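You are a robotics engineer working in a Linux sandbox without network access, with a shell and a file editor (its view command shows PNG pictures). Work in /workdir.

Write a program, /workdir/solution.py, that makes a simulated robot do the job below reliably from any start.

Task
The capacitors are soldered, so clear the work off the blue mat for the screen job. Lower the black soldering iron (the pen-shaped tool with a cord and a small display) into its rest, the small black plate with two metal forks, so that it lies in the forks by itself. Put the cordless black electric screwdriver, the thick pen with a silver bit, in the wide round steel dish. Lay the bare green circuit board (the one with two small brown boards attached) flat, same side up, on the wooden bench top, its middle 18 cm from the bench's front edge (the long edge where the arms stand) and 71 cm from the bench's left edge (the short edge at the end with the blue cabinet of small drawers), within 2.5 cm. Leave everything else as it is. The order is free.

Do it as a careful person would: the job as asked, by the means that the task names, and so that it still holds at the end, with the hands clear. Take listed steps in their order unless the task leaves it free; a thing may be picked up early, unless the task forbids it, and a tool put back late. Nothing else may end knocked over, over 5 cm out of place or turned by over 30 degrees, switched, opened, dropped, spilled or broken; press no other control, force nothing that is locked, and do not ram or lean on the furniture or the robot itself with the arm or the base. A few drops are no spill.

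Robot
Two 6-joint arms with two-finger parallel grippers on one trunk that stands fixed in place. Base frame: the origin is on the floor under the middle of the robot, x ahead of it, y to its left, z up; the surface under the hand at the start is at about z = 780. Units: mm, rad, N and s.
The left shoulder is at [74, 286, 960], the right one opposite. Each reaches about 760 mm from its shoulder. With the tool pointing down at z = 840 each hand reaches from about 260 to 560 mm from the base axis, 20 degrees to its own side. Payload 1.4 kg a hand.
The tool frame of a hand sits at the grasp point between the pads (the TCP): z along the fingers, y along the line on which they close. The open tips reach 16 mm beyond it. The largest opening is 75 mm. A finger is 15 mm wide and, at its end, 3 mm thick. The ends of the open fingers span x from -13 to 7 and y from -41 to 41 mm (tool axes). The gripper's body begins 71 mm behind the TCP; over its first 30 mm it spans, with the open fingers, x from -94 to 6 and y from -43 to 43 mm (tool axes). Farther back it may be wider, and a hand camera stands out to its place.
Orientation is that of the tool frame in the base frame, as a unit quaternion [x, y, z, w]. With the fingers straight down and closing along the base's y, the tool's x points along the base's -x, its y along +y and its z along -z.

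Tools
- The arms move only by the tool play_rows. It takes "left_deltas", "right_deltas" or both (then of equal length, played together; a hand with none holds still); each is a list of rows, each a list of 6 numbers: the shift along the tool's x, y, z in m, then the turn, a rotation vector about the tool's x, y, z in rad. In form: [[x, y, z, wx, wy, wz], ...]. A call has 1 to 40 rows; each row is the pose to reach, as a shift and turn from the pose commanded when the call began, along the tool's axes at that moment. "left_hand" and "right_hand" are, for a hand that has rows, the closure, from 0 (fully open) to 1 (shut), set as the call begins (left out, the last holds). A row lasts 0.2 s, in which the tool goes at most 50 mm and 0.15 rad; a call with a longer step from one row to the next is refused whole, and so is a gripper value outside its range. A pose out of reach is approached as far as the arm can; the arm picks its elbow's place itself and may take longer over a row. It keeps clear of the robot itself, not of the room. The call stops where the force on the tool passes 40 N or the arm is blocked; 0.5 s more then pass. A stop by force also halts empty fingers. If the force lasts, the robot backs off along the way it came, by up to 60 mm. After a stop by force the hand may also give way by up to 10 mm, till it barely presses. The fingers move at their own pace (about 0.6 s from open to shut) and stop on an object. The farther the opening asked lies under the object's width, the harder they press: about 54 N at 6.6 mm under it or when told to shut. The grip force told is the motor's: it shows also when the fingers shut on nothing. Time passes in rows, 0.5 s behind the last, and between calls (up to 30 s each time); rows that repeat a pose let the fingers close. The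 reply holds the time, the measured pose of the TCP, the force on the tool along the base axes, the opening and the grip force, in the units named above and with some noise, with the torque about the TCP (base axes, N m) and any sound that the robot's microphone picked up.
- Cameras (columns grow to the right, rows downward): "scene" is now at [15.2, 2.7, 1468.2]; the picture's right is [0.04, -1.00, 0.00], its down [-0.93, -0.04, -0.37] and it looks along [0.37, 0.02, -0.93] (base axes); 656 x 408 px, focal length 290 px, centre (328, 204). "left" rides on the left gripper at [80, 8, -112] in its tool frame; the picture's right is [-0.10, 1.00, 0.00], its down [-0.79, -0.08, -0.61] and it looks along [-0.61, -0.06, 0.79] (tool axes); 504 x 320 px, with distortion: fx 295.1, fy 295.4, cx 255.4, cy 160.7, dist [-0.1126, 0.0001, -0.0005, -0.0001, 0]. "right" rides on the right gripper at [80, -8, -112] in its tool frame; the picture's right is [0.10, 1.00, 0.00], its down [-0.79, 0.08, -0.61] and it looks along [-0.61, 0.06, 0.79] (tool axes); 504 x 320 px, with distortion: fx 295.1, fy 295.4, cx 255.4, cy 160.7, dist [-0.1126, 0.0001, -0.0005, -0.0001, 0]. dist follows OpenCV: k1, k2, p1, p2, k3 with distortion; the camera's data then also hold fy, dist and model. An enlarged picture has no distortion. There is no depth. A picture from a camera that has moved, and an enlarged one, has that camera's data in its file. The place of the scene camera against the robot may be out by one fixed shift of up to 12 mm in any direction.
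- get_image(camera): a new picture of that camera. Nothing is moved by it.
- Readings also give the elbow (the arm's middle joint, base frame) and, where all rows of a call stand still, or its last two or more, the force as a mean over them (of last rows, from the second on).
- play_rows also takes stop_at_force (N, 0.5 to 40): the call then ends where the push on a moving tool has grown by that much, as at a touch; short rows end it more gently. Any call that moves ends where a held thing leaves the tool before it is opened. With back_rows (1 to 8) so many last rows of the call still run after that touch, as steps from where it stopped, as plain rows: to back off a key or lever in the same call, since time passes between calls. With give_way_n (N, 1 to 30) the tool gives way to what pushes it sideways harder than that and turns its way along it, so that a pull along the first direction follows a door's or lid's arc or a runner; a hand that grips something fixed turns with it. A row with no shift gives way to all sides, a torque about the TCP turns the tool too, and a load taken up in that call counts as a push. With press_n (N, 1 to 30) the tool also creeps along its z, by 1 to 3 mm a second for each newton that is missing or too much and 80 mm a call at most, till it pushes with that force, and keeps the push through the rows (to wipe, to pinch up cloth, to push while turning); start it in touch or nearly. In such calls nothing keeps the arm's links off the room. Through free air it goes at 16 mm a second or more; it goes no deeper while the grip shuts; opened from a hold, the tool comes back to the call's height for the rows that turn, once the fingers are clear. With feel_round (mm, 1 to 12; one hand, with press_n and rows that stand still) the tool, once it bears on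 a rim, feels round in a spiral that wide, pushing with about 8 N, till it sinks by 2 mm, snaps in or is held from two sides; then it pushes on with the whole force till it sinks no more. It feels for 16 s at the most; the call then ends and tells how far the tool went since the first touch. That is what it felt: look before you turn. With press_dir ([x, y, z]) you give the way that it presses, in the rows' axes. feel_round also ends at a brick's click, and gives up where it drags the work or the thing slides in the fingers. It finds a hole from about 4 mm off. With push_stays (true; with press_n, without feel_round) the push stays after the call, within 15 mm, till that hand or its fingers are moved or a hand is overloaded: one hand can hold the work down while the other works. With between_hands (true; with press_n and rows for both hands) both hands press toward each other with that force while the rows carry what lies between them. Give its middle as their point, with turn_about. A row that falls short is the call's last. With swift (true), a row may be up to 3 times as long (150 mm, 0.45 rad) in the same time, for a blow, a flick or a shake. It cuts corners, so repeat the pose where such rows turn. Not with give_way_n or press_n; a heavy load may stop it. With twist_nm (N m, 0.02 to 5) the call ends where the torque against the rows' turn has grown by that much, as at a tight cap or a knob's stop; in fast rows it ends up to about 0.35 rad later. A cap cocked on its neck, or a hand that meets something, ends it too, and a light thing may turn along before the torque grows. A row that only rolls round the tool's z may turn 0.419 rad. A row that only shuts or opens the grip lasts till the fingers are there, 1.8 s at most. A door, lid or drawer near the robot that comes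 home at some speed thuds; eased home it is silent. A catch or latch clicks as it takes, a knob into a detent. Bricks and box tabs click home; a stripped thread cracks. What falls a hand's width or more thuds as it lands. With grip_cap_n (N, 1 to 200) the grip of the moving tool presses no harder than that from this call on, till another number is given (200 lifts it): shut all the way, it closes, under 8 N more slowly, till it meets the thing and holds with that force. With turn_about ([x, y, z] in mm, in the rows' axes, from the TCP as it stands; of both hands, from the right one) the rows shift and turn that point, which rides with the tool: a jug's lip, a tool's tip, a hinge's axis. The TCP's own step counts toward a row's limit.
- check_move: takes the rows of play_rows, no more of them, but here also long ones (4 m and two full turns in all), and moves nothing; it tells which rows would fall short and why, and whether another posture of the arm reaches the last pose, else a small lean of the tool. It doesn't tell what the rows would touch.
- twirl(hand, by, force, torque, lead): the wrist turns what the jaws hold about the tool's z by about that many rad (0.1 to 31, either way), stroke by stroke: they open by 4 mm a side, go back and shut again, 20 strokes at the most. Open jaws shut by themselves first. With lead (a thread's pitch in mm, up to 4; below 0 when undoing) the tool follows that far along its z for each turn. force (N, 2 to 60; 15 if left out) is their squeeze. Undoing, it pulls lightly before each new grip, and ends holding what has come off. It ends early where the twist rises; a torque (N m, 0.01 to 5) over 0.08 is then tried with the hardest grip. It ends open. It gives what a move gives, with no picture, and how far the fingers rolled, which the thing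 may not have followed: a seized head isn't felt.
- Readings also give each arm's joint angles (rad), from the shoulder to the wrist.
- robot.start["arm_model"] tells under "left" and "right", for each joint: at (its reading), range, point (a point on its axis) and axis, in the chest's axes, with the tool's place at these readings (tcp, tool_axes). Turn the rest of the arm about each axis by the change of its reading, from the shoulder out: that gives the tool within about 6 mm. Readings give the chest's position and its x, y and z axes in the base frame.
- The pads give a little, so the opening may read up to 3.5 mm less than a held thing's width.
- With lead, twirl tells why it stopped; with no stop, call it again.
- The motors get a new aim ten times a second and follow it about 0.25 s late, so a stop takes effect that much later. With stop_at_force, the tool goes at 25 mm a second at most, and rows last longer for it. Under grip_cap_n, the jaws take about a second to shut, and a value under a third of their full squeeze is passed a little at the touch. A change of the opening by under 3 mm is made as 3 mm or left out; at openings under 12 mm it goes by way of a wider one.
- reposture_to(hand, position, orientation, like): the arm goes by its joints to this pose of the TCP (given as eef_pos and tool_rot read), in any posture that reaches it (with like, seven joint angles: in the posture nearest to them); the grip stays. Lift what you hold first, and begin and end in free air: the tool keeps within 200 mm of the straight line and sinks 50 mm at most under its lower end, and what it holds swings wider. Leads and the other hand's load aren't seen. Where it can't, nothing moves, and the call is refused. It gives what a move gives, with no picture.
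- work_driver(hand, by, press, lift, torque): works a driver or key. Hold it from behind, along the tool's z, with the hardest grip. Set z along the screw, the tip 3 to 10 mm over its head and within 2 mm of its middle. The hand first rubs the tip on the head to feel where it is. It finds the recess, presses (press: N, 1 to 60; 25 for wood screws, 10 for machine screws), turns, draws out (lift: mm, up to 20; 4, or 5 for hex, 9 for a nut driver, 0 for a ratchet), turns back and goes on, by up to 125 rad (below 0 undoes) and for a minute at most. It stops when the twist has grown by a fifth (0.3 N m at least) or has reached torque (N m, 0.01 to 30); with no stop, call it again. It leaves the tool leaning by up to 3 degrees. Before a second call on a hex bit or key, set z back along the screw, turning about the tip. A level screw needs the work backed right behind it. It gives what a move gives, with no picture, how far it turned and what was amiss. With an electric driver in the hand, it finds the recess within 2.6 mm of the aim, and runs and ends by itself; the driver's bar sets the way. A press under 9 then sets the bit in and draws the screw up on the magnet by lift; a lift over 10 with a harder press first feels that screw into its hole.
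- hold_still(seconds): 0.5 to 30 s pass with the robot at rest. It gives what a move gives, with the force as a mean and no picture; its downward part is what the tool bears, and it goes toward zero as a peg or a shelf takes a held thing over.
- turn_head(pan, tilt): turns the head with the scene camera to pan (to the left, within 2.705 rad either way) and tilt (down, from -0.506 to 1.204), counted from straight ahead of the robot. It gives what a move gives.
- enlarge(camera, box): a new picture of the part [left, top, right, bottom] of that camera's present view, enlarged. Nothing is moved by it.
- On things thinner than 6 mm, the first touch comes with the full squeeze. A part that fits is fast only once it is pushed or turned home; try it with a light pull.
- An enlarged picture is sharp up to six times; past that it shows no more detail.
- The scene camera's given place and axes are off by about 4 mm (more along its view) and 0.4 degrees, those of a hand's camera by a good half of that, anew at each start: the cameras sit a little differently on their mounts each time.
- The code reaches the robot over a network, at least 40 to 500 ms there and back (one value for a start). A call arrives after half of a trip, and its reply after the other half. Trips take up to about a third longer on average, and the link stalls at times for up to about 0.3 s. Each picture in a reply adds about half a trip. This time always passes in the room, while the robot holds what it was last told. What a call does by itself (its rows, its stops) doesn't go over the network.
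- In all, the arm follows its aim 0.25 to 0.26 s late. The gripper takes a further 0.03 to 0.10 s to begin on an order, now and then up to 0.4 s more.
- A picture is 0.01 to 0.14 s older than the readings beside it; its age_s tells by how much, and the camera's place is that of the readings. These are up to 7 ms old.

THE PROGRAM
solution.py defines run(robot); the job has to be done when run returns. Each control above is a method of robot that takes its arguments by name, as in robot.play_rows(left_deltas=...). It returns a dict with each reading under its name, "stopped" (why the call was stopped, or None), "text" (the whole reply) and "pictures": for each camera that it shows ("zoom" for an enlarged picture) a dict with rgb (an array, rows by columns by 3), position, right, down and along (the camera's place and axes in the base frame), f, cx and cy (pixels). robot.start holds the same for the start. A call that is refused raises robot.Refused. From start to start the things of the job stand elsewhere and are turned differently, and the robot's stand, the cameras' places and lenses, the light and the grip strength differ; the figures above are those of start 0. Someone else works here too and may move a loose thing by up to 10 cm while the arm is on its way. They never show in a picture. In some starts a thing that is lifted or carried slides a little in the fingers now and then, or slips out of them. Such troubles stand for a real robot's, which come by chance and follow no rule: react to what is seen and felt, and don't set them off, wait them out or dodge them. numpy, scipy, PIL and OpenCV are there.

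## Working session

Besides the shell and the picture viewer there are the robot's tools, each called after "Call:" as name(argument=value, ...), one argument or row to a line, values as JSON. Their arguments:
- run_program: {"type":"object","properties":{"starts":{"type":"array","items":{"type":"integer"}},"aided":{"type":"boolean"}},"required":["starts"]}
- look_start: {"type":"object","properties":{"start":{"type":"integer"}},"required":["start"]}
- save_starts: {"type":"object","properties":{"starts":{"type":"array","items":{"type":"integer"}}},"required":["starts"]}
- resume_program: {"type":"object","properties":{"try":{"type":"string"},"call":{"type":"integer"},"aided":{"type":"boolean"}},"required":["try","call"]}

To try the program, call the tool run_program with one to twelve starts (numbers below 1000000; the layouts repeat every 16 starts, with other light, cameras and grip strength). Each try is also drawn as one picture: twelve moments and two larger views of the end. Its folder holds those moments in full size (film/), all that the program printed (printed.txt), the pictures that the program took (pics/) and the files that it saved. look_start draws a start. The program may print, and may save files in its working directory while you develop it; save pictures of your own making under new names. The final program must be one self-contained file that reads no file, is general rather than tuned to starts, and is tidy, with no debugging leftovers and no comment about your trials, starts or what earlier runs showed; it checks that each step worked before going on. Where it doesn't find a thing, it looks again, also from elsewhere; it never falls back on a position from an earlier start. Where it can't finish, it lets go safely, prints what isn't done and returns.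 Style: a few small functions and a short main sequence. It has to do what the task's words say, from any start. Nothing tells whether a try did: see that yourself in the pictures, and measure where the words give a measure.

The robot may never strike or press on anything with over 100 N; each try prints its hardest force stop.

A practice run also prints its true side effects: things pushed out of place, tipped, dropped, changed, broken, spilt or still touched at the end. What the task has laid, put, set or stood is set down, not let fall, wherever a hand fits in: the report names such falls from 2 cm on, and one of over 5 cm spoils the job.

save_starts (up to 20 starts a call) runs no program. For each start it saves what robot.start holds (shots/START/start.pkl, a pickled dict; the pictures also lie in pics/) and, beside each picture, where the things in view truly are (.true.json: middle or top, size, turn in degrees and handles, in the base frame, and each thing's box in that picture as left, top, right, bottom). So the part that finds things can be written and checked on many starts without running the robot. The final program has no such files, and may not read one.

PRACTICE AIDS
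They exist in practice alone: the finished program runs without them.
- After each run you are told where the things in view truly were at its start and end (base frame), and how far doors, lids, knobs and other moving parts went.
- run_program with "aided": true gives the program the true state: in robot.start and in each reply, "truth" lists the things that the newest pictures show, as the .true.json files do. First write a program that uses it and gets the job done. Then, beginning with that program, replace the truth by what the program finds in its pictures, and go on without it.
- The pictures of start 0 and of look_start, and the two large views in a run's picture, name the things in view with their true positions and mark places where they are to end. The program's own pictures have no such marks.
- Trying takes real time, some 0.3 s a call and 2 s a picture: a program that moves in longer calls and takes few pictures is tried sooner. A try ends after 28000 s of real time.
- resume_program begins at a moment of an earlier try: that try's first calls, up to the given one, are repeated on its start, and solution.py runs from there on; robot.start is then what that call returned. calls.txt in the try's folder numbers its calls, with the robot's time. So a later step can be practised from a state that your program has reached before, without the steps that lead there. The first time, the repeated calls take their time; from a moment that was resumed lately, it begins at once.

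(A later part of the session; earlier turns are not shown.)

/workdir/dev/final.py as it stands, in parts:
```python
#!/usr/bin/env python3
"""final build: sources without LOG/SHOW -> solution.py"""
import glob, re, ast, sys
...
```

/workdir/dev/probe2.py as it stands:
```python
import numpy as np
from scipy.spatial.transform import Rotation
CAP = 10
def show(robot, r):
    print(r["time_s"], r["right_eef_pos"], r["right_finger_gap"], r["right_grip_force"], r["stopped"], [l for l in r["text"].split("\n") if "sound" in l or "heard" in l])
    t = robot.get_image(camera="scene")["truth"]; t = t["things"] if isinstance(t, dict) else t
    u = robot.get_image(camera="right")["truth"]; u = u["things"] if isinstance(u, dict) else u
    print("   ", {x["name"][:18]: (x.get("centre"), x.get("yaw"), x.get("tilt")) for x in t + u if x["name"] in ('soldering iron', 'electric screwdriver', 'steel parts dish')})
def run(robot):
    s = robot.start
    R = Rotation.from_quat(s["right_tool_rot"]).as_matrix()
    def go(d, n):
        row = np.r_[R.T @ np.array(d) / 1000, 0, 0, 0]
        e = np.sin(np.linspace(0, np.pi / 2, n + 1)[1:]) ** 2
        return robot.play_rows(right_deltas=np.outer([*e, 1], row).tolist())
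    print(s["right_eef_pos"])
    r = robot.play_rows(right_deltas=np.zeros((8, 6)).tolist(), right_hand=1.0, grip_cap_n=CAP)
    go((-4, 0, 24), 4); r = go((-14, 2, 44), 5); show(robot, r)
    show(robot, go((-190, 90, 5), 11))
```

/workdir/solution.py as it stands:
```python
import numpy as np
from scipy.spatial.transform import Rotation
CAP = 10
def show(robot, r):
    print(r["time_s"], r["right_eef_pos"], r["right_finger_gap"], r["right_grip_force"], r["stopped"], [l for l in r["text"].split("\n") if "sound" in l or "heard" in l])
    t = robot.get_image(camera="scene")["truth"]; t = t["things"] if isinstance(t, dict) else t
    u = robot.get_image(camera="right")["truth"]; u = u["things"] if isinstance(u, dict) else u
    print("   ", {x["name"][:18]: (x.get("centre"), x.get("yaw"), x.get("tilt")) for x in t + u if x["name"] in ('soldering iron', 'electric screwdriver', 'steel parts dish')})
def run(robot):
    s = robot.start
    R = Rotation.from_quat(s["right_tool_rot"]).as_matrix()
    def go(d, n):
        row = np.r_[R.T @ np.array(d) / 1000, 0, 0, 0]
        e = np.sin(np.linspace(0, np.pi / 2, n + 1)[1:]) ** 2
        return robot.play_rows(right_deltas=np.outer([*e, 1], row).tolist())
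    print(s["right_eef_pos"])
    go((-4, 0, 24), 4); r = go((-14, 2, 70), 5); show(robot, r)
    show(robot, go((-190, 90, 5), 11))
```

Call:
resume_program(
  try="runs/017_start1011",
  call=158,
  aided=true,
)

```text
start 1011: the program ran to its end; ended at 299 s after 7 calls; force stops 0; side effects: none; picture: runs/022_start1011/film.png
truly, at the start (base frame, mm): soldering iron middle [519.0, -50.0, 797.0], turned -89.0 degrees; soldering iron cradle top [410.0, -170.0, 806.0], turned -90.0 degrees; electric screwdriver middle [552.0, -74.0, 790.0], turned -135.0 degrees; steel parts dish middle [323.0, -4.0, 801.0], turned -89.0 degrees; green circuit board middle [560.0, 87.0, 789.0], turned -55.0 degrees; workbench front strip top [305.0, 50.0, 780.0], turned -90.0 degrees; soldering iron rest middle [410.0, -170.0, 802.0], turned -90.0 degrees; brown power board middle [491.0, 115.0, 792.0], turned to -0.0 degrees (shut -12.0, open 35.0); four-wire ribbon middle [508.0, 121.0, 788.0], turned to 0.0 degrees (shut -35.0, open 5.0); brown headphone board middle [520.0, 152.0, 786.0], turned to 0.0 degrees (shut -30.0, open 30.0); wire nippers middle [582.0, -105.0, 786.0], turned -90.0 degrees; nippers handle middle [598.0, -141.0, 788.0], turned to -0.0 degrees (shut 0.0, open 21.0); narrow sorting mat middle [610.0, -226.0, 782.0], turned -90.0 degrees; volume wheel middle [591.0, 108.0, 790.0], turned to -0.0 degrees (shut 0.0, open 240.0); tester spring contact middle [476.0, 365.0, 790.0], slid to -0.0 (shut 0.0, open 2.0); parts tester middle [514.0, 340.0, 793.0], turned -90.0 degrees
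truly, at the end (base frame, mm): soldering iron middle [407.0, -135.0, 812.0], turned -101.0 degrees; soldering iron cradle top [400.0, -170.0, 806.0], turned -103.0 degrees; electric screwdriver middle [552.0, -74.0, 790.0], turned -135.0 degrees; steel parts dish middle [323.0, -4.0, 801.0], turned -89.0 degrees; green circuit board middle [362.0, 189.0, 787.0], turned -56.0 degrees; workbench front strip top [305.0, 50.0, 780.0], turned -90.0 degrees; old 10 F capacitor c3 middle [336.0, 162.0, 787.0], turned -56.0 degrees; old 100 F capacitor c6 middle [378.0, 193.0, 786.0], turned -56.0 degrees; soldering iron rest middle [400.0, -170.0, 802.0], turned -103.0 degrees; old 100 F capacitor c5 middle [373.0, 200.0, 786.0], turned -56.0 degrees; old 33 F capacitor c7 middle [297.0, 213.0, 790.0], turned -50.0 degrees; volume wheel middle [394.0, 210.0, 788.0], turned to 0.0 degrees (shut 0.0, open 240.0); brown power board middle [294.0, 218.0, 790.0], turned to -0.5 degrees (shut -12.0, open 35.0); four-wire ribbon middle [311.0, 224.0, 786.0], turned to -0.1 degrees (shut -35.0, open 5.0); old 100 F capacitor c8 middle [288.0, 225.0, 792.0], turned -50.0 degrees; screwdriver loosen key middle [550.0, -67.0, 794.0], slid to -0.0 (shut 0.0, open 1.0)
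truly, parts that move: brown power board turns from -12 (shut) to 35 (open) degrees: -0 at the start, -0.5 to -0 on the way, -0.5 at the end; four-wire ribbon turns from -35 (shut) to 5 (open) degrees: 0 at the start, -0.1 to 0 on the way, -0.1 at the end; brown headphone board turns from -30 (shut) to 30 (open) degrees: 0 at the start, 0 to 0 on the way, 0 at the end; nippers handle turns from 0 (shut) to 21 (open) degrees: -0 at the start, -0 to -0 on the way, -0 at the end; volume wheel turns from 0 (shut) to 240 (open) degrees: -0 at the start, -0 to -0 on the way, 0 at the end; tester spring contact slides from 0 (shut) to 2 (open) mm: -0 at the start, -0 to -0 on the way, -0 at the end; screwdriver loosen key slides from 0 (shut) to 1 (open) mm: -0 at the start, -0 to -0 on the way, -0 at the end; screwdriver tighten key slides from 0 (shut) to 1 (open) mm: -0 at the start, -0 to -0 on the way, -0 at the end
[543.9, -84.1, 799.9]
293.3 [524.1, -83.8, 880.9] 27.8 0.0 None []
    {'soldering iron': ([407.0, -135.0, 812.0], -101.0, 0), 'electric screwdriv': ([552.0, -74.0, 790.0], -135.0, 0), 'steel parts dish': ([323.0, -4.0, 801.0], -89.0, 0)}
297.5 [336.5, 7.9, 892.0] 27.8 0.0 None []
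    {'soldering iron': ([407.0, -135.0, 812.0], -101.0, 0), 'electric screwdriv': ([552.0, -74.0, 790.0], -135.0, 0), 'steel parts dish': ([323.0, -4.0, 801.0], -89.0, 0)}
```

```bash
cd /workdir && python3 - <<'EOF'
s=open('dev/probe2.py').read()
s=s[:s.index('    r = robot.play_rows(right_deltas=np.zeros((8')]+'''    r = go((-10, 2, 25), 3); show(robot, r)
    show(robot, go((-185, 30, 5), 8))
'''
open('solution.py','w').write(s)
EOF
```

```text
(no output)
```

Call:
resume_program(
  try="runs/017_start1011",
  call=161,
  aided=true,
)

```text
start 1011: the program ran to its end; ended at 302 s after 6 calls; force stops 0; side effects: driver was dropped, not set down; electric screwdriver was let fall 8 cm into its place; picture: runs/023_start1011/film.png
truly, at the start (base frame, mm): soldering iron middle [519.0, -50.0, 797.0], turned -89.0 degrees; soldering iron cradle top [410.0, -170.0, 806.0], turned -90.0 degrees; electric screwdriver middle [552.0, -74.0, 790.0], turned -135.0 degrees; steel parts dish middle [323.0, -4.0, 801.0], turned -89.0 degrees; green circuit board middle [560.0, 87.0, 789.0], turned -55.0 degrees; workbench front strip top [305.0, 50.0, 780.0], turned -90.0 degrees; soldering iron rest middle [410.0, -170.0, 802.0], turned -90.0 degrees; brown power board middle [491.0, 115.0, 792.0], turned to -0.0 degrees (shut -12.0, open 35.0); four-wire ribbon middle [508.0, 121.0, 788.0], turned to 0.0 degrees (shut -35.0, open 5.0); brown headphone board middle [520.0, 152.0, 786.0], turned to 0.0 degrees (shut -30.0, open 30.0); wire nippers middle [582.0, -105.0, 786.0], turned -90.0 degrees; nippers handle middle [598.0, -141.0, 788.0], turned to -0.0 degrees (shut 0.0, open 21.0); narrow sorting mat middle [610.0, -226.0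, 782.0], turned -90.0 degrees; volume wheel middle [591.0, 108.0, 790.0], turned to -0.0 degrees (shut 0.0, open 240.0); tester spring contact middle [476.0, 365.0, 790.0], slid to -0.0 (shut 0.0, open 2.0); parts tester middle [514.0, 340.0, 793.0], turned -90.0 degrees
truly, at the end (base frame, mm): soldering iron middle [409.0, -136.0, 812.0], turned -94.0 degrees; soldering iron cradle top [400.0, -170.0, 806.0], turned -103.0 degrees; electric screwdriver middle [411.0, -28.0, 790.0], turned -144.0 degrees; steel parts dish middle [323.0, -4.0, 801.0], turned -89.0 degrees; green circuit board middle [362.0, 189.0, 787.0], turned -56.0 degrees; workbench front strip top [305.0, 50.0, 780.0], turned -90.0 degrees; soldering iron rest middle [400.0, -170.0, 802.0], turned -103.0 degrees; wire nippers middle [582.0, -105.0, 786.0], turned -90.0 degrees; old 10 F capacitor c3 middle [336.0, 162.0, 787.0], turned -56.0 degrees; old 100 F capacitor c1 middle [416.0, 176.0, 787.0], turned -56.0 degrees; nippers handle middle [598.0, -141.0, 788.0], turned to -0.0 degrees (shut 0.0, open 21.0); old 100 F capacitor c6 middle [378.0, 193.0, 786.0], turned -56.0 degrees; old 100 F capacitor c5 middle [373.0, 200.0, 786.0], turned -56.0 degrees; volume wheel middle [394.0, 210.0, 788.0], turned to 0.0 degrees (shut 0.0, open 240.0); old 33 F capacitor c7 middle [297.0, 213.0, 790.0], turned -50.0 degrees; large silicone mat middle [622.0, 54.0, 783.0], turned -90.0 degrees
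truly, parts that move: brown power board turns from -12 (shut) to 35 (open) degrees: -0 at the start, -0 to -0 on the way, -0 at the end; four-wire ribbon turns from -35 (shut) to 5 (open) degrees: 0 at the start, 0 to 0 on the way, 0 at the end; brown headphone board turns from -30 (shut) to 30 (open) degrees: 0 at the start, 0 to 0 on the way, 0 at the end; nippers handle turns from 0 (shut) to 21 (open) degrees: -0 at the start, -0 to -0 on the way, -0 at the end; volume wheel turns from 0 (shut) to 240 (open) degrees: -0 at the start, -0 to -0 on the way, 0 at the end; tester spring contact slides from 0 (shut) to 2 (open) mm: -0 at the start, -0 to -0 on the way, -0 at the end; screwdriver loosen key slides from 0 (shut) to 1 (open) mm: 0.4 at the start, -0 to 0.4 on the way, -0 at the end; screwdriver tighten key slides from 0 (shut) to 1 (open) mm: -0 at the start, -0 to -0 on the way, -0 at the end
[527.7, -84.0, 853.3]
297.8 [519.2, -81.9, 879.1] 15.0 34.7 None []
    {'soldering iron': ([407.0, -135.0, 812.0], -101.0, 0), 'electric screwdriv': ([527.0, -73.0, 869.0], -135.0, 9), 'steel parts dish': ([323.0, -4.0, 801.0], -89.0, 0)}
301.3 [374.9, -53.5, 889.6] 0.0 32.6 stopped in row 6 (right hand): the held thing left the tool; the commanded pose is now the measured one []
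    {'soldering iron': ([409.0, -136.0, 812.0], -94.0, 14), 'electric screwdriv': ([411.0, -28.0, 790.0], -144.0, 127), 'steel parts dish': ([323.0, -4.0, 801.0], -89.0, 0)}
```

```bash
cd /workdir && ls && wc -l src/*.py && cat src/1_see.py
```

```text
dev
final_v1.py
pics
runs
shots
solution.py
src
src_v1
src_v2
src_v3
src_v4
src_v5
start0
v
  334 src/1_see.py
  158 src/2_plan.py
  211 src/3_arm.py
  362 src/4_job.py
 1065 total
"""Clears the blue mat: iron into its rest, screwdriver into the dish, circuit board onto the bench.

The scene camera's pictures are laid out as a plan of the bench.  Things are found by fitting their
outlines to pictures, and a hand learns where it truly is by matching its own picture to the plan.
Lengths are in mm, angles in degrees, poses are 4 x 4 matrices in the base frame.
"""
import contextlib
import itertools

import cv2
import numpy as np
from scipy.ndimage import gaussian_filter1d
from scipy.spatial.transform import Rotation

TOP = 780.0                        # height of the bench top
FROM_FRONT, FROM_LEFT = 180.0, 710.0
WORK_AREA = (150, 850), (-480, 520)
WOOD = np.array([195.0, 162.0, 120.0])    # pictures are balanced so that the bench has this colour


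class Trouble(Exception):
    """A step did not work; the message tells why."""


def require(condition, otherwise):
    if not condition:
        raise Trouble(otherwise)


# ---------------------------------------------------------------- poses

def pose(xyz=(0, 0, 0), yaw=0.0, pitch=0.0, roll=0.0):
    return rigid(Rotation.from_euler("ZYX", [yaw, pitch, roll], degrees=True).as_matrix(), xyz)


def rigid(axes, xyz):
    result = np.eye(4)
    result[:3, :3], result[:3, 3] = axes, xyz
    return result


def place(frame, points):
    return np.asarray(points, float) @ frame[:3, :3].T + frame[:3, 3]


def shifted(frame, shift):
    return pose(shift) @ frame


def twisted(frame, twist):
    """The frame, shifted by twist[:3] and turned about its origin by twist[3:] (rad, base axes)."""
    return rigid(Rotation.from_rotvec(twist[3:]).as_matrix() @ frame[:3, :3], frame[:3, 3] + twist[:3])


def twist_to(frame, goal):
    turn = Rotation.from_matrix(goal[:3, :3] @ frame[:3, :3].T).as_rotvec()
    return np.r_[goal[:3, 3] - frame[:3, 3], turn]


def yaw_of(frame):
    return np.degrees(np.arctan2(frame[1, 0], frame[0, 0]))


def unit(vectors):
    return vectors / np.linalg.norm(vectors, axis=-1, keepdims=True)


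inverse, norm = np.linalg.inv, np.linalg.norm


# ---------------------------------------------------------------- pictures

def camera_pose(picture):
    axes = np.array([picture["right"], picture["down"], picture["along"]]).T
    return rigid(Rotation.from_matrix(axes).as_matrix(), picture["position"])


def white_balance(picture):
    """The gains that give the bench its usual colour in this camera."""
    rgb = cv2.GaussianBlur(picture["rgb"], (0, 0), 2).reshape(-1, 3).astype(float)
    r, g, b = rgb.T
    return WOOD / np.median(rgb[(r - b > 0.17 * r) & (r - b < 0.6 * r) & (r > 0.97 * g) & (r > 70)], axis=0)


class View:
    """A picture with the pose of its camera; `hidden` marks the pixels that the hand covers."""

    def __init__(self, picture, gains, camera):
        self.rgb = (picture["rgb"] * gains).astype(np.float32)
        self.hidden = np.zeros(self.rgb.shape[:2], np.uint8)
        self.camera = camera
        self.focal = np.array([picture["f"], picture.get("fy", picture["f"])])
        self.centre = np.array([picture["cx"], picture["cy"]]) - 0.5
        self.bend = picture["dist"][0] if "dist" in picture else 0.0

    def pixels(self, points):
        local = place(inverse(self.camera), points)
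        flat = local[..., :2] / np.maximum(local[..., 2:], 1e-3)
        square = np.minimum((flat ** 2).sum(-1, keepdims=True), 2.5)
        return flat * (1 + self.bend * square) * self.focal + self.centre

    def hide(self, corners):
        """Marks the pixels that a convex body with these corners covers."""
        cv2.fillConvexPoly(self.hidden, cv2.convexHull(self.pixels(corners).round().astype(np.int32)), 1)

    def colours(self, pixels, blur=0.0):
        """The colours at a grid of pixels, and which of these are in view."""
        at = pixels.clip(-9, 9999).astype(np.float32)
        rgb = cv2.GaussianBlur(self.rgb, (0, 0), blur) if blur else self.rgb
        seen = cv2.remap(self.hidden, at, None, cv2.INTER_NEAREST, borderValue=1) == 0
        return cv2.remap(rgb, at, None, cv2.INTER_LINEAR, borderMode=cv2.BORDER_REPLICATE), seen


def grid(xs, ys, step, z):
    x, y = np.meshgrid(np.arange(*xs, step), np.arange(*ys, step), indexing="ij")
    return np.dstack([x, y, np.full(x.shape, z)])


def from_above(views, points, blur=0.0):
    """The views laid onto a level grid of points, and which of the points any of them shows."""
    plan, known = np.zeros(points.shape, np.float32), np.zeros(points.shape[:2], bool)
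    for view in views:
        rgb, seen = view.colours(view.pixels(points), blur)
        plan[seen] = rgb[seen]
        known |= seen
    return plan, known


DARK, GREY, TOOL, BLUE, GREEN = range(5)


def blueness(rgb):
    return (rgb[..., 2] - rgb[..., 0]) / (rgb[..., 2] + rgb[..., 0] + 10)


def cues(rgb):
    """How dark, colourless, both of these, blue and green each colour is; a clear edge is a step of one."""
    r, g, b = np.moveaxis(rgb, -1, 0)
    hue = blueness(rgb)
    dark = np.clip(np.log(190 / (rgb.max(-1) + 8)) / 1.2, 0, 1.5)
    grey = np.clip(np.minimum((0.85 - hue) / 0.7, (hue + 0.23) / 0.2), 0, 1)
    green = np.clip((g - np.maximum(r, b)) / (0.4 * g + 10), -0.5, 0.5)
    return np.stack([dark, grey, 0.7 * dark + 0.5 * grey, np.clip((b - r) / 170, 0, 1), green], -1)


def is_wood(rgb):
    r, g, b = np.moveaxis(rgb, -1, 0)
    return (r - b > 0.17 * r) & (r - b < 0.62 * r) & (r > g) & (r > 45)


def is_mat(rgb):
    r, g, b = np.moveaxis(rgb, -1, 0)
    return (b - r > 0.5 * b) & (b > 75) & (b > g)


# ---------------------------------------------------------------- outlines of things

def edge(cue, *corners, radius=0.0, rise=0.0, spacing=3.0):
    """Probes along a line whose outside lies to the right, seen from above.

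    The outline shows `radius` beside the line of a round piece, and `rise` above or below the
    line of an upright face, at its top from behind and at its foot from the front.
    """
    probes = []
    for start, end in zip(np.array(corners[:-1], float), np.array(corners[1:], float)):
        count = max(2, int(norm(end - start) / spacing))
        probes += [[*(start + (end - start) * (i + 0.5) / count), *unit(end - start), radius, rise, cue]
                   for i in range(count)]
    return probes


def rod(cue, start, end, radius):
    return edge(cue, (start, 0, 0), (end, 0, 0), (start, 0, 0), radius=radius)


def rod_end(cue, x, radius, facing):
    return edge(cue, (x, -facing * radius / 2, 0), (x, facing * radius / 2, 0), rise=0.9 * radius, spacing=1.2)


def plate(cue, length, width, z, rise, spacing):
    corners = [(x * length / 2, y * width / 2, z) for x, y in ((-1, -1), (1, -1), (1, 1), (-1, 1))]
    return [edge(cue, corners[i - 1], corners[i], rise=rise, spacing=spacing) for i in range(4)]


def disc(cue, centre, radius, sides):
    angles = np.linspace(0, 2 * np.pi, sides + 1)
    return edge(cue, *(centre + radius * np.c_[np.cos(angles), np.sin(angles), 0 * angles]))


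class Shape:
    """A thing's outline in parts, `enough` of which has to show; `height` is that of its origin at rest."""

    def __init__(self, name, height, parts, turns=360, enough=0.6):
        self.name, self.height, self.turns, self.enough = name, height, turns, enough
        probes = np.vstack(parts)
        self.points, self.tangent, self.radius, self.rise = probes[:, :3], probes[:, 3:6], probes[:, 6:7], probes[:, 7]
        self.outward = np.cross(self.tangent, [0, 0, 1])
        self.cue = probes[:, 8].astype(int)
        self.parts = np.split(np.arange(len(probes)), np.cumsum([len(part) for part in parts])[:-1])

    def outline(self, frame, view):
        """The points at which the view should show the probes."""
        sight = self.points - place(inverse(frame), view.camera[:3, 3])
        points = self.points + self.radius * unit(np.cross(sight, self.tangent))
        points[:, 2] += self.rise * np.sign((self.outward * sight).sum(1))
        return place(frame, points)


IRON = Shape("soldering iron", TOP + 9, [
    rod(GREY, -93, -50, 2.7) + rod(GREY, -48, -32, 2.1),
    rod(TOOL, -17, 35, 7.4) + rod_end(DARK, -19, 7, -1),
    rod(TOOL, 35, 87, 7.7)], enough=0.4)
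SCREWDRIVER = Shape("screwdriver", TOP + 9.5, [
    rod(GREY, -102, -92, 2) + rod(GREY, -90, -81, 4.7) + rod_end(DARK, -78.5, 7, -1),
    rod(TOOL, -76, -22, 7.8), rod(TOOL, -22, 34, 7.8),
    rod(TOOL, 34, 88, 7.8) + rod_end(TOOL, 90, 7, 1)], enough=0.4)
KEYS_FROM_TOP = 62.0               # the angle round the screwdriver at which its keys lie as it rests
BOARD = Shape("circuit board", TOP + 7, [
    edge(GREEN, (-20, 42.3, 0), (-33.4, 42.3, 0), (-33.4, 32, 0)) + edge(GREEN, (-33.4, 10, 0), (-33.4, -15, 0))
    + edge(GREEN, (-3, -40, 0), (20, -40, 0))
    + edge(GREEN, (47, -19, 0), (47, -9, 0)) + edge(GREEN, (47, 6, 0), (47, 30, 0)),
    edge(DARK, (-28.3, 29, 3.5), (-28.3, -24, 3.5), rise=3.5) + edge(DARK, (-5.5, -6, 3.5), (-5.5, 10, 3.5), rise=3.5),
    disc(DARK, (18.5, 9.5, 0.3), 7.6, 8) + disc(DARK, (23, -19, 0.3), 7.4, 8)], enough=0.5)
REST = Shape("iron's rest", TOP, plate(TOOL, 99, 59, 3.5, 2, 4), turns=180)
DISH = Shape("steel dish", TOP, [disc(GREY, (0, 0, 42), 74.5, 45)], turns=1)
MAT = Shape("blue mat", TOP + 2, plate(BLUE, 304.5, 405, 0, 1, 8), turns=180)
FINGER = np.array([(60, -45, 6), (46, -13, 6), (44, -5, 6), (41.2, 15, 6),
                   (37.5, 15.8, 6), (37.5, 15.5, -4), (37.5, 5.7, -14.7), (37.5, -11, -27)])
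FINGERS = Shape("fingers", 0, [edge(DARK, *FINGER, spacing=2), edge(DARK, *FINGER[::-1] * [-1, 1, 1], spacing=2)])
FINGERS_IN_TOOL = rigid([[0, 0, 1], [1, 0, 0], [0, 1, 0]], (0, 0, 0))

LEVEL = np.array([20, 20, 0.01, 0.01, 0.01, 10])     # slack of a fit: x, y, z, then turns about them
RAISED = np.array([20, 20, 15, 0.01, 10, 10])


def find_edges(shape, frame, view, reach):
    """For each probe the best step within reach: its pixel, normal in mm per pixel, strength and visibility."""
    points = shape.outline(frame, view)
    at = view.pixels(points)
    normal = unit((view.pixels(points + shape.tangent @ frame[:3, :3].T) - at)[:, ::-1] * [-1, 1] + 1e-9)
    scale = view.focal[0] / place(inverse(view.camera), points)[:, 2:].clip(10)
    steps = np.arange(-reach - 2, reach + 2.01, 0.25)
    line = at[:, None] + steps[:, None] * (normal * scale)[:, None]
    rgb, seen = view.colours(line)
    rows = np.arange(len(points))
    kernel = np.sin(np.linspace(-np.pi, np.pi, 17))
    windows = np.lib.stride_tricks.sliding_window_view
    drop = windows(cues(rgb)[rows, :, shape.cue], 17, axis=1) @ (-2 * kernel / np.abs(kernel).sum())
    drop *= windows(seen, 17, axis=1).all(-1)
    best = (drop * (1 - 0.3 * (steps[8:-8] / reach) ** 2)).argmax(1)
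    return line[rows, best + 8], normal / scale, drop[rows, best], seen[:, np.abs(steps) < 3].all(1)


def fit(shape, guess, views, slack, reach=8.0, helpers=()):
    """The pose near the guess that fits the views and helpers best, and the share of outline that the views show."""
    def posed(change):
        return guess @ twisted(np.eye(4), np.r_[change[:3], np.radians(change[3:])])

    def misses(change):
        return np.array([((view.pixels(shape.outline(posed(change), view)) - at) * normal).sum(1)
                         for view, at, normal in zip([*views, *helpers], pixels, normals)])

    change = np.zeros(6)
    for span in (reach, reach / 2 + 1, 2.5):
        found = [find_edges(shape, posed(change), view, span) for view in [*views, *helpers]]
        pixels, normals, drops, seen = map(np.array, zip(*found))
        for _ in range(4):
            miss = misses(change).ravel()
            effect = np.array([(misses(change + nudge).ravel() - miss) / 0.01 for nudge in 0.01 * np.eye(6)])
            weighted = effect * (seen * np.clip(drops / 0.4 - 0.25, 0, 1)).ravel() / (1 + (4 * miss / span) ** 2)
            stiffness = weighted @ effect.T + np.diag(slack ** -2.0)
            change -= np.linalg.solve(stiffness, weighted @ miss + change / slack ** 2)
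    good = (seen & (drops > 0.18) & (np.abs(misses(change)) < 1.6))[:len(views)].any(0)
    seen = seen[:len(views)].any(0)
    shares = [good[part].sum() / seen[part].sum() for part in shape.parts if seen[part].mean() > 0.3] or [0.0]
    return posed(change), (min(shares) + np.mean(shares)) / 2 * min(seen.mean() / 0.35, 1)


def best_fit(shape, guesses, *args, **options):
    fits = [fit(shape, guess, *args, **options) for guess in guesses]
    return max(fits, key=lambda found: found[1], default=(None, 0))


def candidates(shape, views, step=2.0, count=4):
    """The level poses at which the shape's outline shows most strongly."""
    points = grid(*WORK_AREA, step, shape.height + shape.points[:, 2].mean())
    plan, known = from_above(views, points, 1.0)
    used = np.unique(shape.cue)
    maps = np.atleast_3d(cv2.GaussianBlur(cues(plan)[..., used] * known[..., None], (0, 0), 0.7))
    half = int(norm(shape.points[:, :2], axis=1).max() / step) + 8
    padded = cv2.copyMakeBorder(maps, *[half] * 4, cv2.BORDER_REPLICATE)
    best, best_yaw = np.full(known.shape, -np.inf), np.zeros(known.shape)
    for yaw in range(0, shape.turns, 3):
        stencil = np.zeros((2 * half + 1, 2 * half + 1, len(used)), np.float32)
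        for out, sign in ((shape.radius - 2.5, 1), (shape.radius + 3, -1)):
            cells = np.round(place(pose(yaw=yaw), shape.points + shape.outward * out) / step).astype(int) + half
            np.add.at(stencil, (cells[:, 0], cells[:, 1], np.searchsorted(used, shape.cue)), sign)
        score = cv2.matchTemplate(padded, stencil, cv2.TM_CCORR)
        best_yaw[score > best] = yaw
        best = np.maximum(best, score)
    peaks = np.argwhere((best == cv2.dilate(best, np.ones((9, 9)))) & known)
    peaks = sorted(map(tuple, peaks), key=lambda peak: -best[peak])[:count]
    poses = [pose([*points[peak][:2], shape.height], best_yaw[peak]) for peak in peaks]
    return poses + [guess @ pose((6, 0, 0), 180) for guess in poses if shape is SCREWDRIVER]


def propped(frame, camera, lifts):
    """The pose of a rod that looks like the given one from the camera, with its front and rear lifted by so much."""
    ends = place(frame, [(-80, 0, 0), (80, 0, 0)])
    front, rear = ends + (camera[:3, 3] - ends) / (camera[2, 3] - ends[:, 2:]) * np.array(lifts)[:, None]
    x, y, z = unit(rear - front)
    return pose((front + rear) / 2, np.degrees(np.arctan2(y, x)), -np.degrees(np.arcsin(z)))


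def bluest(guesses, views, count=4):
    """Those of the guesses that best cover the screwdriver's bluish body."""
    body = grid((-76, 89), (-6, 7), 4, 0).reshape(-1, 3)
    rgb, _ = from_above(views, np.array([place(guess, body) for guess in guesses]), 0.7)
    return [guesses[index] for index in np.argsort(-np.clip(blueness(rgb), 0, 0.15).mean(1))[:count]]


def roll_of(frame, views):
    """By how much the screwdriver has rolled, from where its grey keys show; 90 if they have rolled out of sight."""
    along, rolls = np.arange(-70, 62, 0.5), np.arange(-180, 180, 5)
    around = np.radians(rolls + KEYS_FROM_TOP)
    normals = np.c_[0 * around, -np.sin(around), np.cos(around)] @ frame[:3, :3].T
    hue = blueness(from_above(views, place(frame, along[:, None, None] * [1, 0, 0]) + 7.8 * normals)[0])
    facing = np.clip(3 * normals @ unit(views[0].camera[:3, 3] - frame[:3, 3]) - 0.6, 0, 1)
    greyer = np.median(hue, axis=0) - hue[(-23 < along) & (along < 1)].mean(0)
    greyer = gaussian_filter1d(greyer * facing, 2, mode="wrap")
    LOG('roll', rolls[greyer.argmax()], greyer.max() * 100)
    if greyer.max() > 0.04:
        return rolls[greyer.argmax()]
    return 90 if facing[rolls == 0].max() > 0.8 else 0
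```

```bash
cd /workdir && cat src/2_plan.py src/3_arm.py
```

```text
# ---------------------------------------------------------------- the plan of the bench

def texture(rgb, seen):
    """The fine pattern of the bare bench and mat, freed of the lighting, and where it shows."""
    def mean(values, width):
        return cv2.GaussianBlur(values * bare, (0, 0), width) / (cv2.GaussianBlur(bare, (0, 0), width) + 1e-3)

    smooth = cv2.GaussianBlur(rgb, (0, 0), 0.7)
    bare = ((is_wood(smooth) | is_mat(smooth)) & seen).astype(np.float32)
    bare = cv2.erode(cv2.morphologyEx(bare, cv2.MORPH_CLOSE, np.ones((3, 3))), np.ones((3, 3)))
    r, g, b = np.moveaxis(rgb, -1, 0)
    layers = []
    for layer, floor in ((np.log(g + b + 20), 0.015), ((b - r) / (b + r + 20), 0.05)):
        detail = mean(layer, 1) - mean(layer, 4)
        layers.append(detail / np.sqrt(mean(detail ** 2, 6) + floor ** 2) * bare)
    return np.dstack(layers), bare


class Plan:
    """The pattern of the bench from above, against which a hand's picture is matched."""

    def __init__(self, views):
        self.levels = {}
        for step in (4, 2, 1):
            points = grid(*WORK_AREA, step, TOP + 1.5)
            self.levels[step] = (points, *texture(*from_above(views, points, 0.4 * step)))

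    def overlay(self, view, step):
        """The points of the plan near the camera, with pattern and mask from the plan and from the view."""
        points, pattern, bare = self.levels[step]
        height = view.camera[2, 3] - TOP
        near = norm(points - view.camera[:3, 3], axis=-1) < 1.6 * height + 130
        window = tuple(slice(index.min(), index.max()) for index in np.nonzero(near))
        rgb, seen = view.colours(view.pixels(points[window]), max(0.3, 0.3 * step * view.focal[0] / (height + 30)))
        return points[window], pattern[window], bare[window], *texture(rgb, seen & near[window])

    def jump(self, view, reach=12):
        """Moves the view's camera to the best match among coarse shifts and turns."""
        start, matches = view.camera, []
        for yaw in (-4, 0, 4):
            view.camera = twisted(start, np.radians([0, 0, 0, 0, 0, yaw]))
            _, pattern, _, shown, _ = self.overlay(view, 4)
            padded = cv2.copyMakeBorder(pattern, *[reach] * 4, cv2.BORDER_CONSTANT)
            scores = cv2.matchTemplate(padded, shown, cv2.TM_CCORR)
            x, y = 4.0 * (np.array(np.unravel_index(scores.argmax(), scores.shape)) - reach)
            lean = 0.6 / (start[2, 3] - TOP)
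            twist = np.array([0.4 * x, 0.4 * y, 0, lean * y, -lean * x, 0])
            matches.append((scores.max(), twisted(view.camera, twist)))
        view.camera = max(matches, key=lambda match: match[0])[1]

    def slide(self, view, step):
        """Moves the view's camera one Gauss-Newton step toward the plan; gives the match from 0 to 1."""
        def mean(values):
            return cv2.GaussianBlur(values.sum(-1) * both, (0, 0), 8)

        points, pattern, bare, shown, shown_bare = self.overlay(view, step)
        both = bare * shown_bare
        match = mean(shown * pattern) / np.sqrt(mean(shown ** 2) * mean(pattern ** 2) + 0.003)
        use = cv2.erode(both, np.ones((3, 3))) > 0
        if use.sum() * step ** 2 < 3000:
            return 0.0
        rays = points[use] - view.camera[:3, 3]
        along_x, along_y = (slope[use] for slope in np.gradient((shown + pattern) / 2, step, axis=(0, 1)))
        slopes = np.stack([along_x, along_y, -(along_x * rays[:, :1] + along_y * rays[:, 1:2]) / rays[:, 2:]], -1)
        effect = np.concatenate([slopes, np.cross(rays[:, None], slopes)], -1).reshape(-1, 6)
        miss = (shown - pattern)[use]
        weighted = effect.T * (np.clip(match[use, None] + 0.2, 0.05, 1) ** 2 / (1 + miss ** 2)).ravel()
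        damping = np.diag([0.05] * 3 + [1e3] * 3)
        view.camera = twisted(view.camera, 1.5 * np.linalg.solve(weighted @ effect + damping, weighted @ miss.ravel()))
        return match[use].mean()

    def locate(self, view):
        """Corrects the pose of the view's camera, if the view matches the plan; tells whether it does."""
        start = view.camera
        for coarse in (False, True):
            if coarse:
                self.jump(view)
            match = [self.slide(view, step) for step in [4] * 7 + [2] * 5 + [1] * 3][-1]
            LOG('   match', match, coarse)
            if match > 0.35 and norm(view.camera[:3, 3] - start[:3, 3]) < 45:
                return True
            view.camera = start
        return False


def wood_edge(views, frame, length, reach):
    """The line, as two points, at which the wood ends along the frame's y axis."""
    plan, known = from_above(views, place(frame, grid((0, length), (0, reach), 2.0, 0.0)), 0.8)
    r, g, b = np.moveaxis(plan, -1, 0)
    wood = cv2.morphologyEx(((r - b > 0.15 * (r + b + 10)) & (r > g)).astype(np.uint8), cv2.MORPH_OPEN, np.ones((3, 3)))
    xs, ys = np.arange(0, length, 2.0), reach - 1 - 2.0 * wood[:, ::-1].argmax(1)
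    beyond = (ys // 2 + 3).astype(int).clip(0, known.shape[1] - 1)
    inside = wood.any(1) & known[np.arange(len(xs)), beyond] & (ys < reach - 8)
    xs, ys = xs[inside], ys[inside]
    lines = itertools.product(zip(xs, ys), np.arange(-0.2, 0.2, 0.01))
    on_line = max((np.abs(ys - y - slope * (xs - x)) < 3 for (x, y), slope in lines), key=np.sum, default=np.zeros(0))
    LOG('   edge', on_line.sum(), len(xs))
    require(on_line.sum() >= 50, "an edge of the bench is not in view")
    line = np.polyfit(xs[on_line], ys[on_line], 1)
    return place(frame, [(x, np.polyval(line, x), 0) for x in xs[on_line][[0, -1]]])[:, :2]


class Bench:
    """What the scene camera has seen: its views, the plan, the things and the board's place."""

    def __init__(self, robot):
        self.robot, self.gains = robot, white_balance(robot.start["pictures"]["scene"])
        self.mount, self.pans_left = np.eye(4), itertools.cycle((0.95, 0.75, 1.15))
        self.views, self.found, self.plan, self.spot = [], {}, None, None

    def zoom(self, pan, targets):
        """Turns the head and gives an enlarged view round each target."""
        self.robot.turn_head(pan=pan, tilt=1.0)
        whole = self.robot.get_image(camera="scene")["pictures"]["scene"]
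        size = np.array(whole["rgb"].shape[1::-1])
        part = size / 3
        corners = np.clip(View(whole, 1, camera_pose(whole)).pixels(targets) - part / 2, 0, size - part)
        boxes = np.c_[corners, corners + part].astype(int).tolist()
        pictures = [self.robot.enlarge(camera="scene", box=box)["pictures"]["zoom"] for box in boxes]
        return [View(picture, self.gains, camera_pose(picture) @ self.mount) for picture in pictures]

    def level(self):
        """Corrects the camera's height and tilt by the mat, which lies flat and is of known size."""
        mat, share = best_fit(MAT, candidates(MAT, self.views), self.views, np.array([20, 20, 20, 2, 2, 5]), 22)
        LOG('mat', mat[:3, 3], np.degrees(mat[2, :2]), share)
        if share > 0.6:
            given = self.views[0].camera
            true = pose((0, 0, MAT.height), yaw_of(mat)) @ inverse(mat) @ given
            true[:2, 3] = given[:2, 3]
            self.mount = inverse(given) @ true
            for view in self.views:
                view.camera = view.camera @ self.mount

    def survey(self):
        first = not self.views
        self.views = self.zoom(0.0, [(x, y, TOP) for x in (280, 600) for y in (210, -210)])
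        if first:
            self.level()
        self.plan, self.found = Plan(self.views), {}

    def find(self, shape, views=None):
        """The thing's pose, or None.  Without views it is looked for once in those of the last survey."""
        if views or shape not in self.found:
            frame, share = best_fit(shape, candidates(shape, views or self.views), views or self.views, LEVEL)
            LOG('find', shape.name, frame[:3, 3], yaw_of(frame), share)
            self.found[shape] = frame if share > shape.enough else None
        return self.found[shape]

    def measure_spot(self):
        """Finds the board's place from the front and left edges; each call looks at the left one from another side."""
        front = wood_edge(self.views, pose((450, -400, TOP), 90), 800, 400)
        left = wood_edge(self.zoom(next(self.pans_left), [(480, 900, TOP)]), pose((200, 650, TOP)), 560, 450)
        leftward = unit(front[1] - front[0])
        axes = np.array([leftward[::-1] * [1, -1], leftward])
        self.spot = np.array([axes[0] @ front[0] + FROM_FRONT, axes[1] @ left.mean(0) - FROM_LEFT]) @ axes
        LOG('spot', self.spot, front.ravel(), left.ravel())


# ---------------------------------------------------------------- arms

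JOINTS = [0, 1, 3, 4, 5, 6]
FRICTION = np.array([3, 13, 4.5, 2.5, 3, 4.5]) / 1000    # rad by which each joint trails its aim
SAG = np.array([0, 3, 0, 1.5, 0, 0]) / 1000              # rad by which it gives way to the arm's weight
STRAIGHTEST_ELBOW = 0.53
FULL_OPENING = 75.0
GRIP_FORCE = 35.0
FINGERTIP = (6, 0, 16)             # the lowest corner of the fingers, in the tool frame


def pointing(yaw=0.0, pitch=0.0, roll=0.0):
    """A hand that points down, leans by pitch toward the direction yaw and by roll to the side of it."""
    return pose(yaw=yaw) @ pose(roll=roll) @ pose(pitch=180 - pitch)


class Arm:
    """An arm that learns from its camera by how much its joint readings are off."""

    def __init__(self, robot, side):
        self.robot, self.side, self.sign = robot, side, 1 if side == "left" else -1
        start, model = robot.start, robot.start["arm_model"][side]
        self.chest = rigid(np.array(start["chest axes"]).T, start["chest position"])
        self.at, self.range, self.pivots, self.axes = (np.array(model[key])[JOINTS]
                                                       for key in ("at", "range", "point", "axis"))
        self.tool = rigid(np.array(model["tool_axes"]).T, model["tcp"])
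        self.offsets = np.zeros(9)                       # of the six joints, then of the plan against the base
        self.doubt = np.diag([0.035] * 6 + [10] * 3) ** 2
        self.lag = np.zeros(6)                           # how far each joint that has stuck is behind its aim
        self.note(start)
        self.command = self.pose
        picture = start["pictures"][side]
        self.gains = white_balance(picture)
        self.mount = self.given_mount = inverse(self.pose) @ camera_pose(picture)
        self.home, self.ready = (pose((x, y * self.sign, 1000)) @ pointing() for x, y in ((150, 500), (350, 320)))

    def forward(self, joints):
        """The tool's pose at these joint angles, and its twist per radian of each joint."""
        frame, axes, pivots = self.chest, [], []
        turns = Rotation.from_rotvec(self.axes * (joints - self.at)[:, None]).as_matrix()
        for axis, pivot, turn in zip(self.axes, self.pivots, turns):
            axes.append(frame[:3, :3] @ axis)
            pivots.append(place(frame, pivot))
            frame = frame @ rigid(turn, pivot - turn @ pivot)
        frame = frame @ self.tool
        return frame, np.c_[np.cross(axes, frame[:3, 3] - pivots), axes].T

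    def backward(self, goal, joints):
        """The joint angles near the given ones that bring the tool to the goal, or None."""
        scale = np.array([1, 1, 1, 300, 300, 300])
        for _ in range(25):
            frame, effect = self.forward(joints)
            miss, effect = twist_to(frame, goal) * scale, effect * scale[:, None]
            if np.abs(miss).max() < 0.05:
                return joints
            change = np.linalg.solve(effect.T @ effect + 10 * np.eye(6), effect.T @ miss)
            joints = joints + change * min(1, 0.5 / np.abs(change).max())
        return None

    def joints_for(self, goal):
        """The joint readings at which the hand truly is at the goal, or None."""
        joints = self.backward(shifted(goal, -self.offsets[6:]), np.array([0, 0.6, 1.2, 1.2, 1.57, 0]))
        return None if joints is None else joints - self.offsets[:6]

    def reaches(self, goal, margin):
        """Whether the hand gets to the goal within the joints' ranges, with the elbow bent by the margin to spare."""
        joints = self.joints_for(goal)
        if joints is None or joints[2] < STRAIGHTEST_ELBOW + margin:
            return False
        return (joints > self.range[:, 0] + 0.06).all() and (joints < self.range[:, 1] - 0.06).all()

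    def row_to(self, joints):
        """The shift and turn from the commanded pose to that of these joint readings, as the robot takes them."""
        shift, turn = twist_to(self.command, self.forward(joints)[0]).reshape(2, 3) @ self.command[:3, :3]
        return np.r_[shift / 1000, turn]

    def passes(self, goals):
        """Whether the hand can go through these poses without meeting the robot itself."""
        way = [self.joints_for(goal) for goal in (self.ready, *goals, self.ready)]
        if any(joints is None for joints in way):
            return False
        reply = self.robot.check_move(**{f"{self.side}_deltas": [self.row_to(joints).tolist() for joints in way]})
        LOG('  check', reply["text"][:150])
        return "fall short" not in reply["text"]

    @property
    def pose(self):
        return shifted(self.forward(self.joints + self.offsets[:6])[0], self.offsets[6:])

    def note(self, reply):
        """Takes over the readings of a reply."""
        read = rigid(Rotation.from_quat(reply[f"{self.side}_tool_rot"]).as_matrix(), reply[f"{self.side}_eef_pos"])
        self.settle(read, np.array(reply[f"{self.side}_joint angles"])[JOINTS])
        self.gap = reply[f"{self.side}_finger_gap"]

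    def settle(self, read, joints):
        exact = self.backward(read, joints)
        self.joints = joints if exact is None else exact

    def play(self, rows, **options):
        """Plays the rows and keeps track of the commanded pose."""
        try:
            reply = self.robot.play_rows(**{f"{self.side}_deltas": rows.tolist()}, **options)
        except self.robot.Refused as why:
            raise Trouble(f"a move was refused ({why})") from why
        self.note(reply)
        self.command = self.command @ twisted(np.eye(4), rows[-1] * [1000, 1000, 1000, 1, 1, 1])
        if reply["stopped"] or "out of reach" in reply["text"]:
            self.command = self.forward(self.joints)[0]
        return reply["stopped"]

    def step(self, goal):
        """One straight move, with each joint's aim set past the goal by its friction."""
        target, before = self.joints_for(goal), self.joints
        require(target is not None, "it is out of reach")
        way = np.sign(target - before) * (np.abs(target - before) > 0.0012)
        aim = target + way * np.maximum(FRICTION, way * self.lag)
        row = self.row_to(aim - SAG)
        length, angle = 1000 * norm(row[:3]), norm(row[3:])
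        count = min(int(max(length / 20, angle / 0.07, length ** 0.5 / 1.5)) + 1, 39)
        eased = np.sin(np.linspace(0, np.pi / 2, count + 1)[1:]) ** 2
        stopped = self.play(np.outer([*eased, 1], row))
        stuck = (way != 0) & (way * (self.joints - before) < 0.5 * np.abs(target - before)) & (not stopped)
        self.lag = np.where(stuck, aim - self.joints, 0)
        LOG('    step', goal[:3, 3], 'miss', twist_to(goal, self.pose) * [1, 1, 1, 57, 57, 57], 'gap', self.gap, stopped or '')
        require(not stopped, f"the move was stopped ({stopped})")
        require(norm(self.pose[:3, 3] - goal[:3, 3]) < 30, "the arm was held back")

    def move(self, goal):
        """Goes to the goal, and corrects if it ends far off."""
        for _ in range(3):
            self.step(goal)
            if norm(twist_to(self.pose, goal) * [1, 1, 1, 100, 100, 100]) < 5:
                break

    def creep(self, goal):
        """Goes to the goal in short steps, till it is there or touches something; gives the way left."""
        direction = unit(goal[:3, 3] - self.pose[:3, 3])
        left, pressed = norm(goal[:3, 3] - self.pose[:3, 3]), 0.0
        for _ in range(25):
            stride = min(left, 5.0)
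            self.step(shifted(goal, (stride - left) * direction))
            gained = left - (goal[:3, 3] - self.pose[:3, 3]) @ direction
            left, pressed = left - gained, pressed + max(stride - gained, 2) if gained < 0.4 * stride else 0.0
            if left < 1.2 or pressed > 9:
                break
        return left

    def grip(self, gap):
        """Opens the fingers to the gap; at 0 they hold what is between them."""
        closure = float(np.clip(1 - gap / FULL_OPENING, 0, 1))
        self.play(np.zeros((8 if gap == 0 else 3, 6)), grip_cap_n=GRIP_FORCE, **{f"{self.side}_hand": closure})
        LOG('  grip', gap, '->', self.gap)

    def go(self, goal):
        """A long move through the air, which swings round the shoulder on the way from or to the home pose."""
        if (self.pose[0, 3] < 200) != (goal[0, 3] < 200):
            self.step(self.ready)
        self.step(goal)

    def park(self):
        if norm(self.pose[:3, 3] - self.home[:3, 3]) > 40:
            self.go(self.home)

    def look(self):
        """A new view from the hand's camera."""
        picture = self.robot.get_image(camera=self.side)["pictures"][self.side]
        self.settle(camera_pose(picture) @ inverse(self.given_mount), self.joints)
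        return self.view(picture)

    def view(self, picture):
        """The picture as a view from where the hand is, with the gripper marked as hidden."""
        view = View(picture, self.gains, self.pose @ self.mount)
        shared = [(7.5, 10, -13), (-40, -1, -28), (-40, -1, -70)]
        tip, base = [(7.5, -1, 17.5), (7.5, 5.5, 17), (-5, -1, 17), (-15, -1, 7)], [(7.5, 29, -55), (7.5, 29, -75)]
        for side, piece in itertools.product((1, -1), (tip, base)):
            view.hide(place(self.pose, (np.array(shared + piece) + [0, self.gap / 2, 0]) * [1, side, 1]))
        view.hidden[int(view.pixels(place(self.pose, (7, 0, -57)))[1]):] = 1
        return view

    def find_fingers(self):
        """Corrects the camera's place on the hand by where it sees the open fingers."""
        view = self.look()
        view.hidden[:], view.camera = 0, self.mount
        fingers, share = fit(FINGERS, FINGERS_IN_TOOL, [view], np.array([4, 4, 4, 0.01, 0.01, 0.01]), 6)
        LOG('fingers', self.side, fingers[:3, 3], share)
        if share > 0.7:
            self.mount = shifted(self.mount, -fingers[:3, 3])

    def locate(self, plan, view, joints):
        """Corrects the offsets by a view that was taken at these joint readings, if it matches the plan."""
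        frame, effect = self.forward(joints + self.offsets[:6])
        frame, effect = shifted(frame, self.offsets[6:]), np.c_[effect, np.eye(6, 3)]
        view.camera = frame @ self.mount
        if plan.locate(view):
            miss = twist_to(frame, view.camera @ inverse(self.mount))
            LOG('  locate', self.side, miss * [1, 1, 1, 57, 57, 57])
            self.doubt += np.diag([0.004] * 6 + [1] * 3) ** 2
            noise = np.diag([0.5] * 3 + [0.003] * 3) ** 2
            gain = self.doubt @ effect.T @ inverse(effect @ self.doubt @ effect.T + noise)
            self.offsets += gain @ miss
            self.doubt -= gain @ effect @ self.doubt
            view.camera = shifted(self.forward(joints + self.offsets[:6])[0], self.offsets[6:]) @ self.mount
        return view

    def look_at(self, plan):
        """A new view from the hand's camera, with the hand's pose corrected by it."""
        view = self.look()
        return self.locate(plan, view, self.joints)
```

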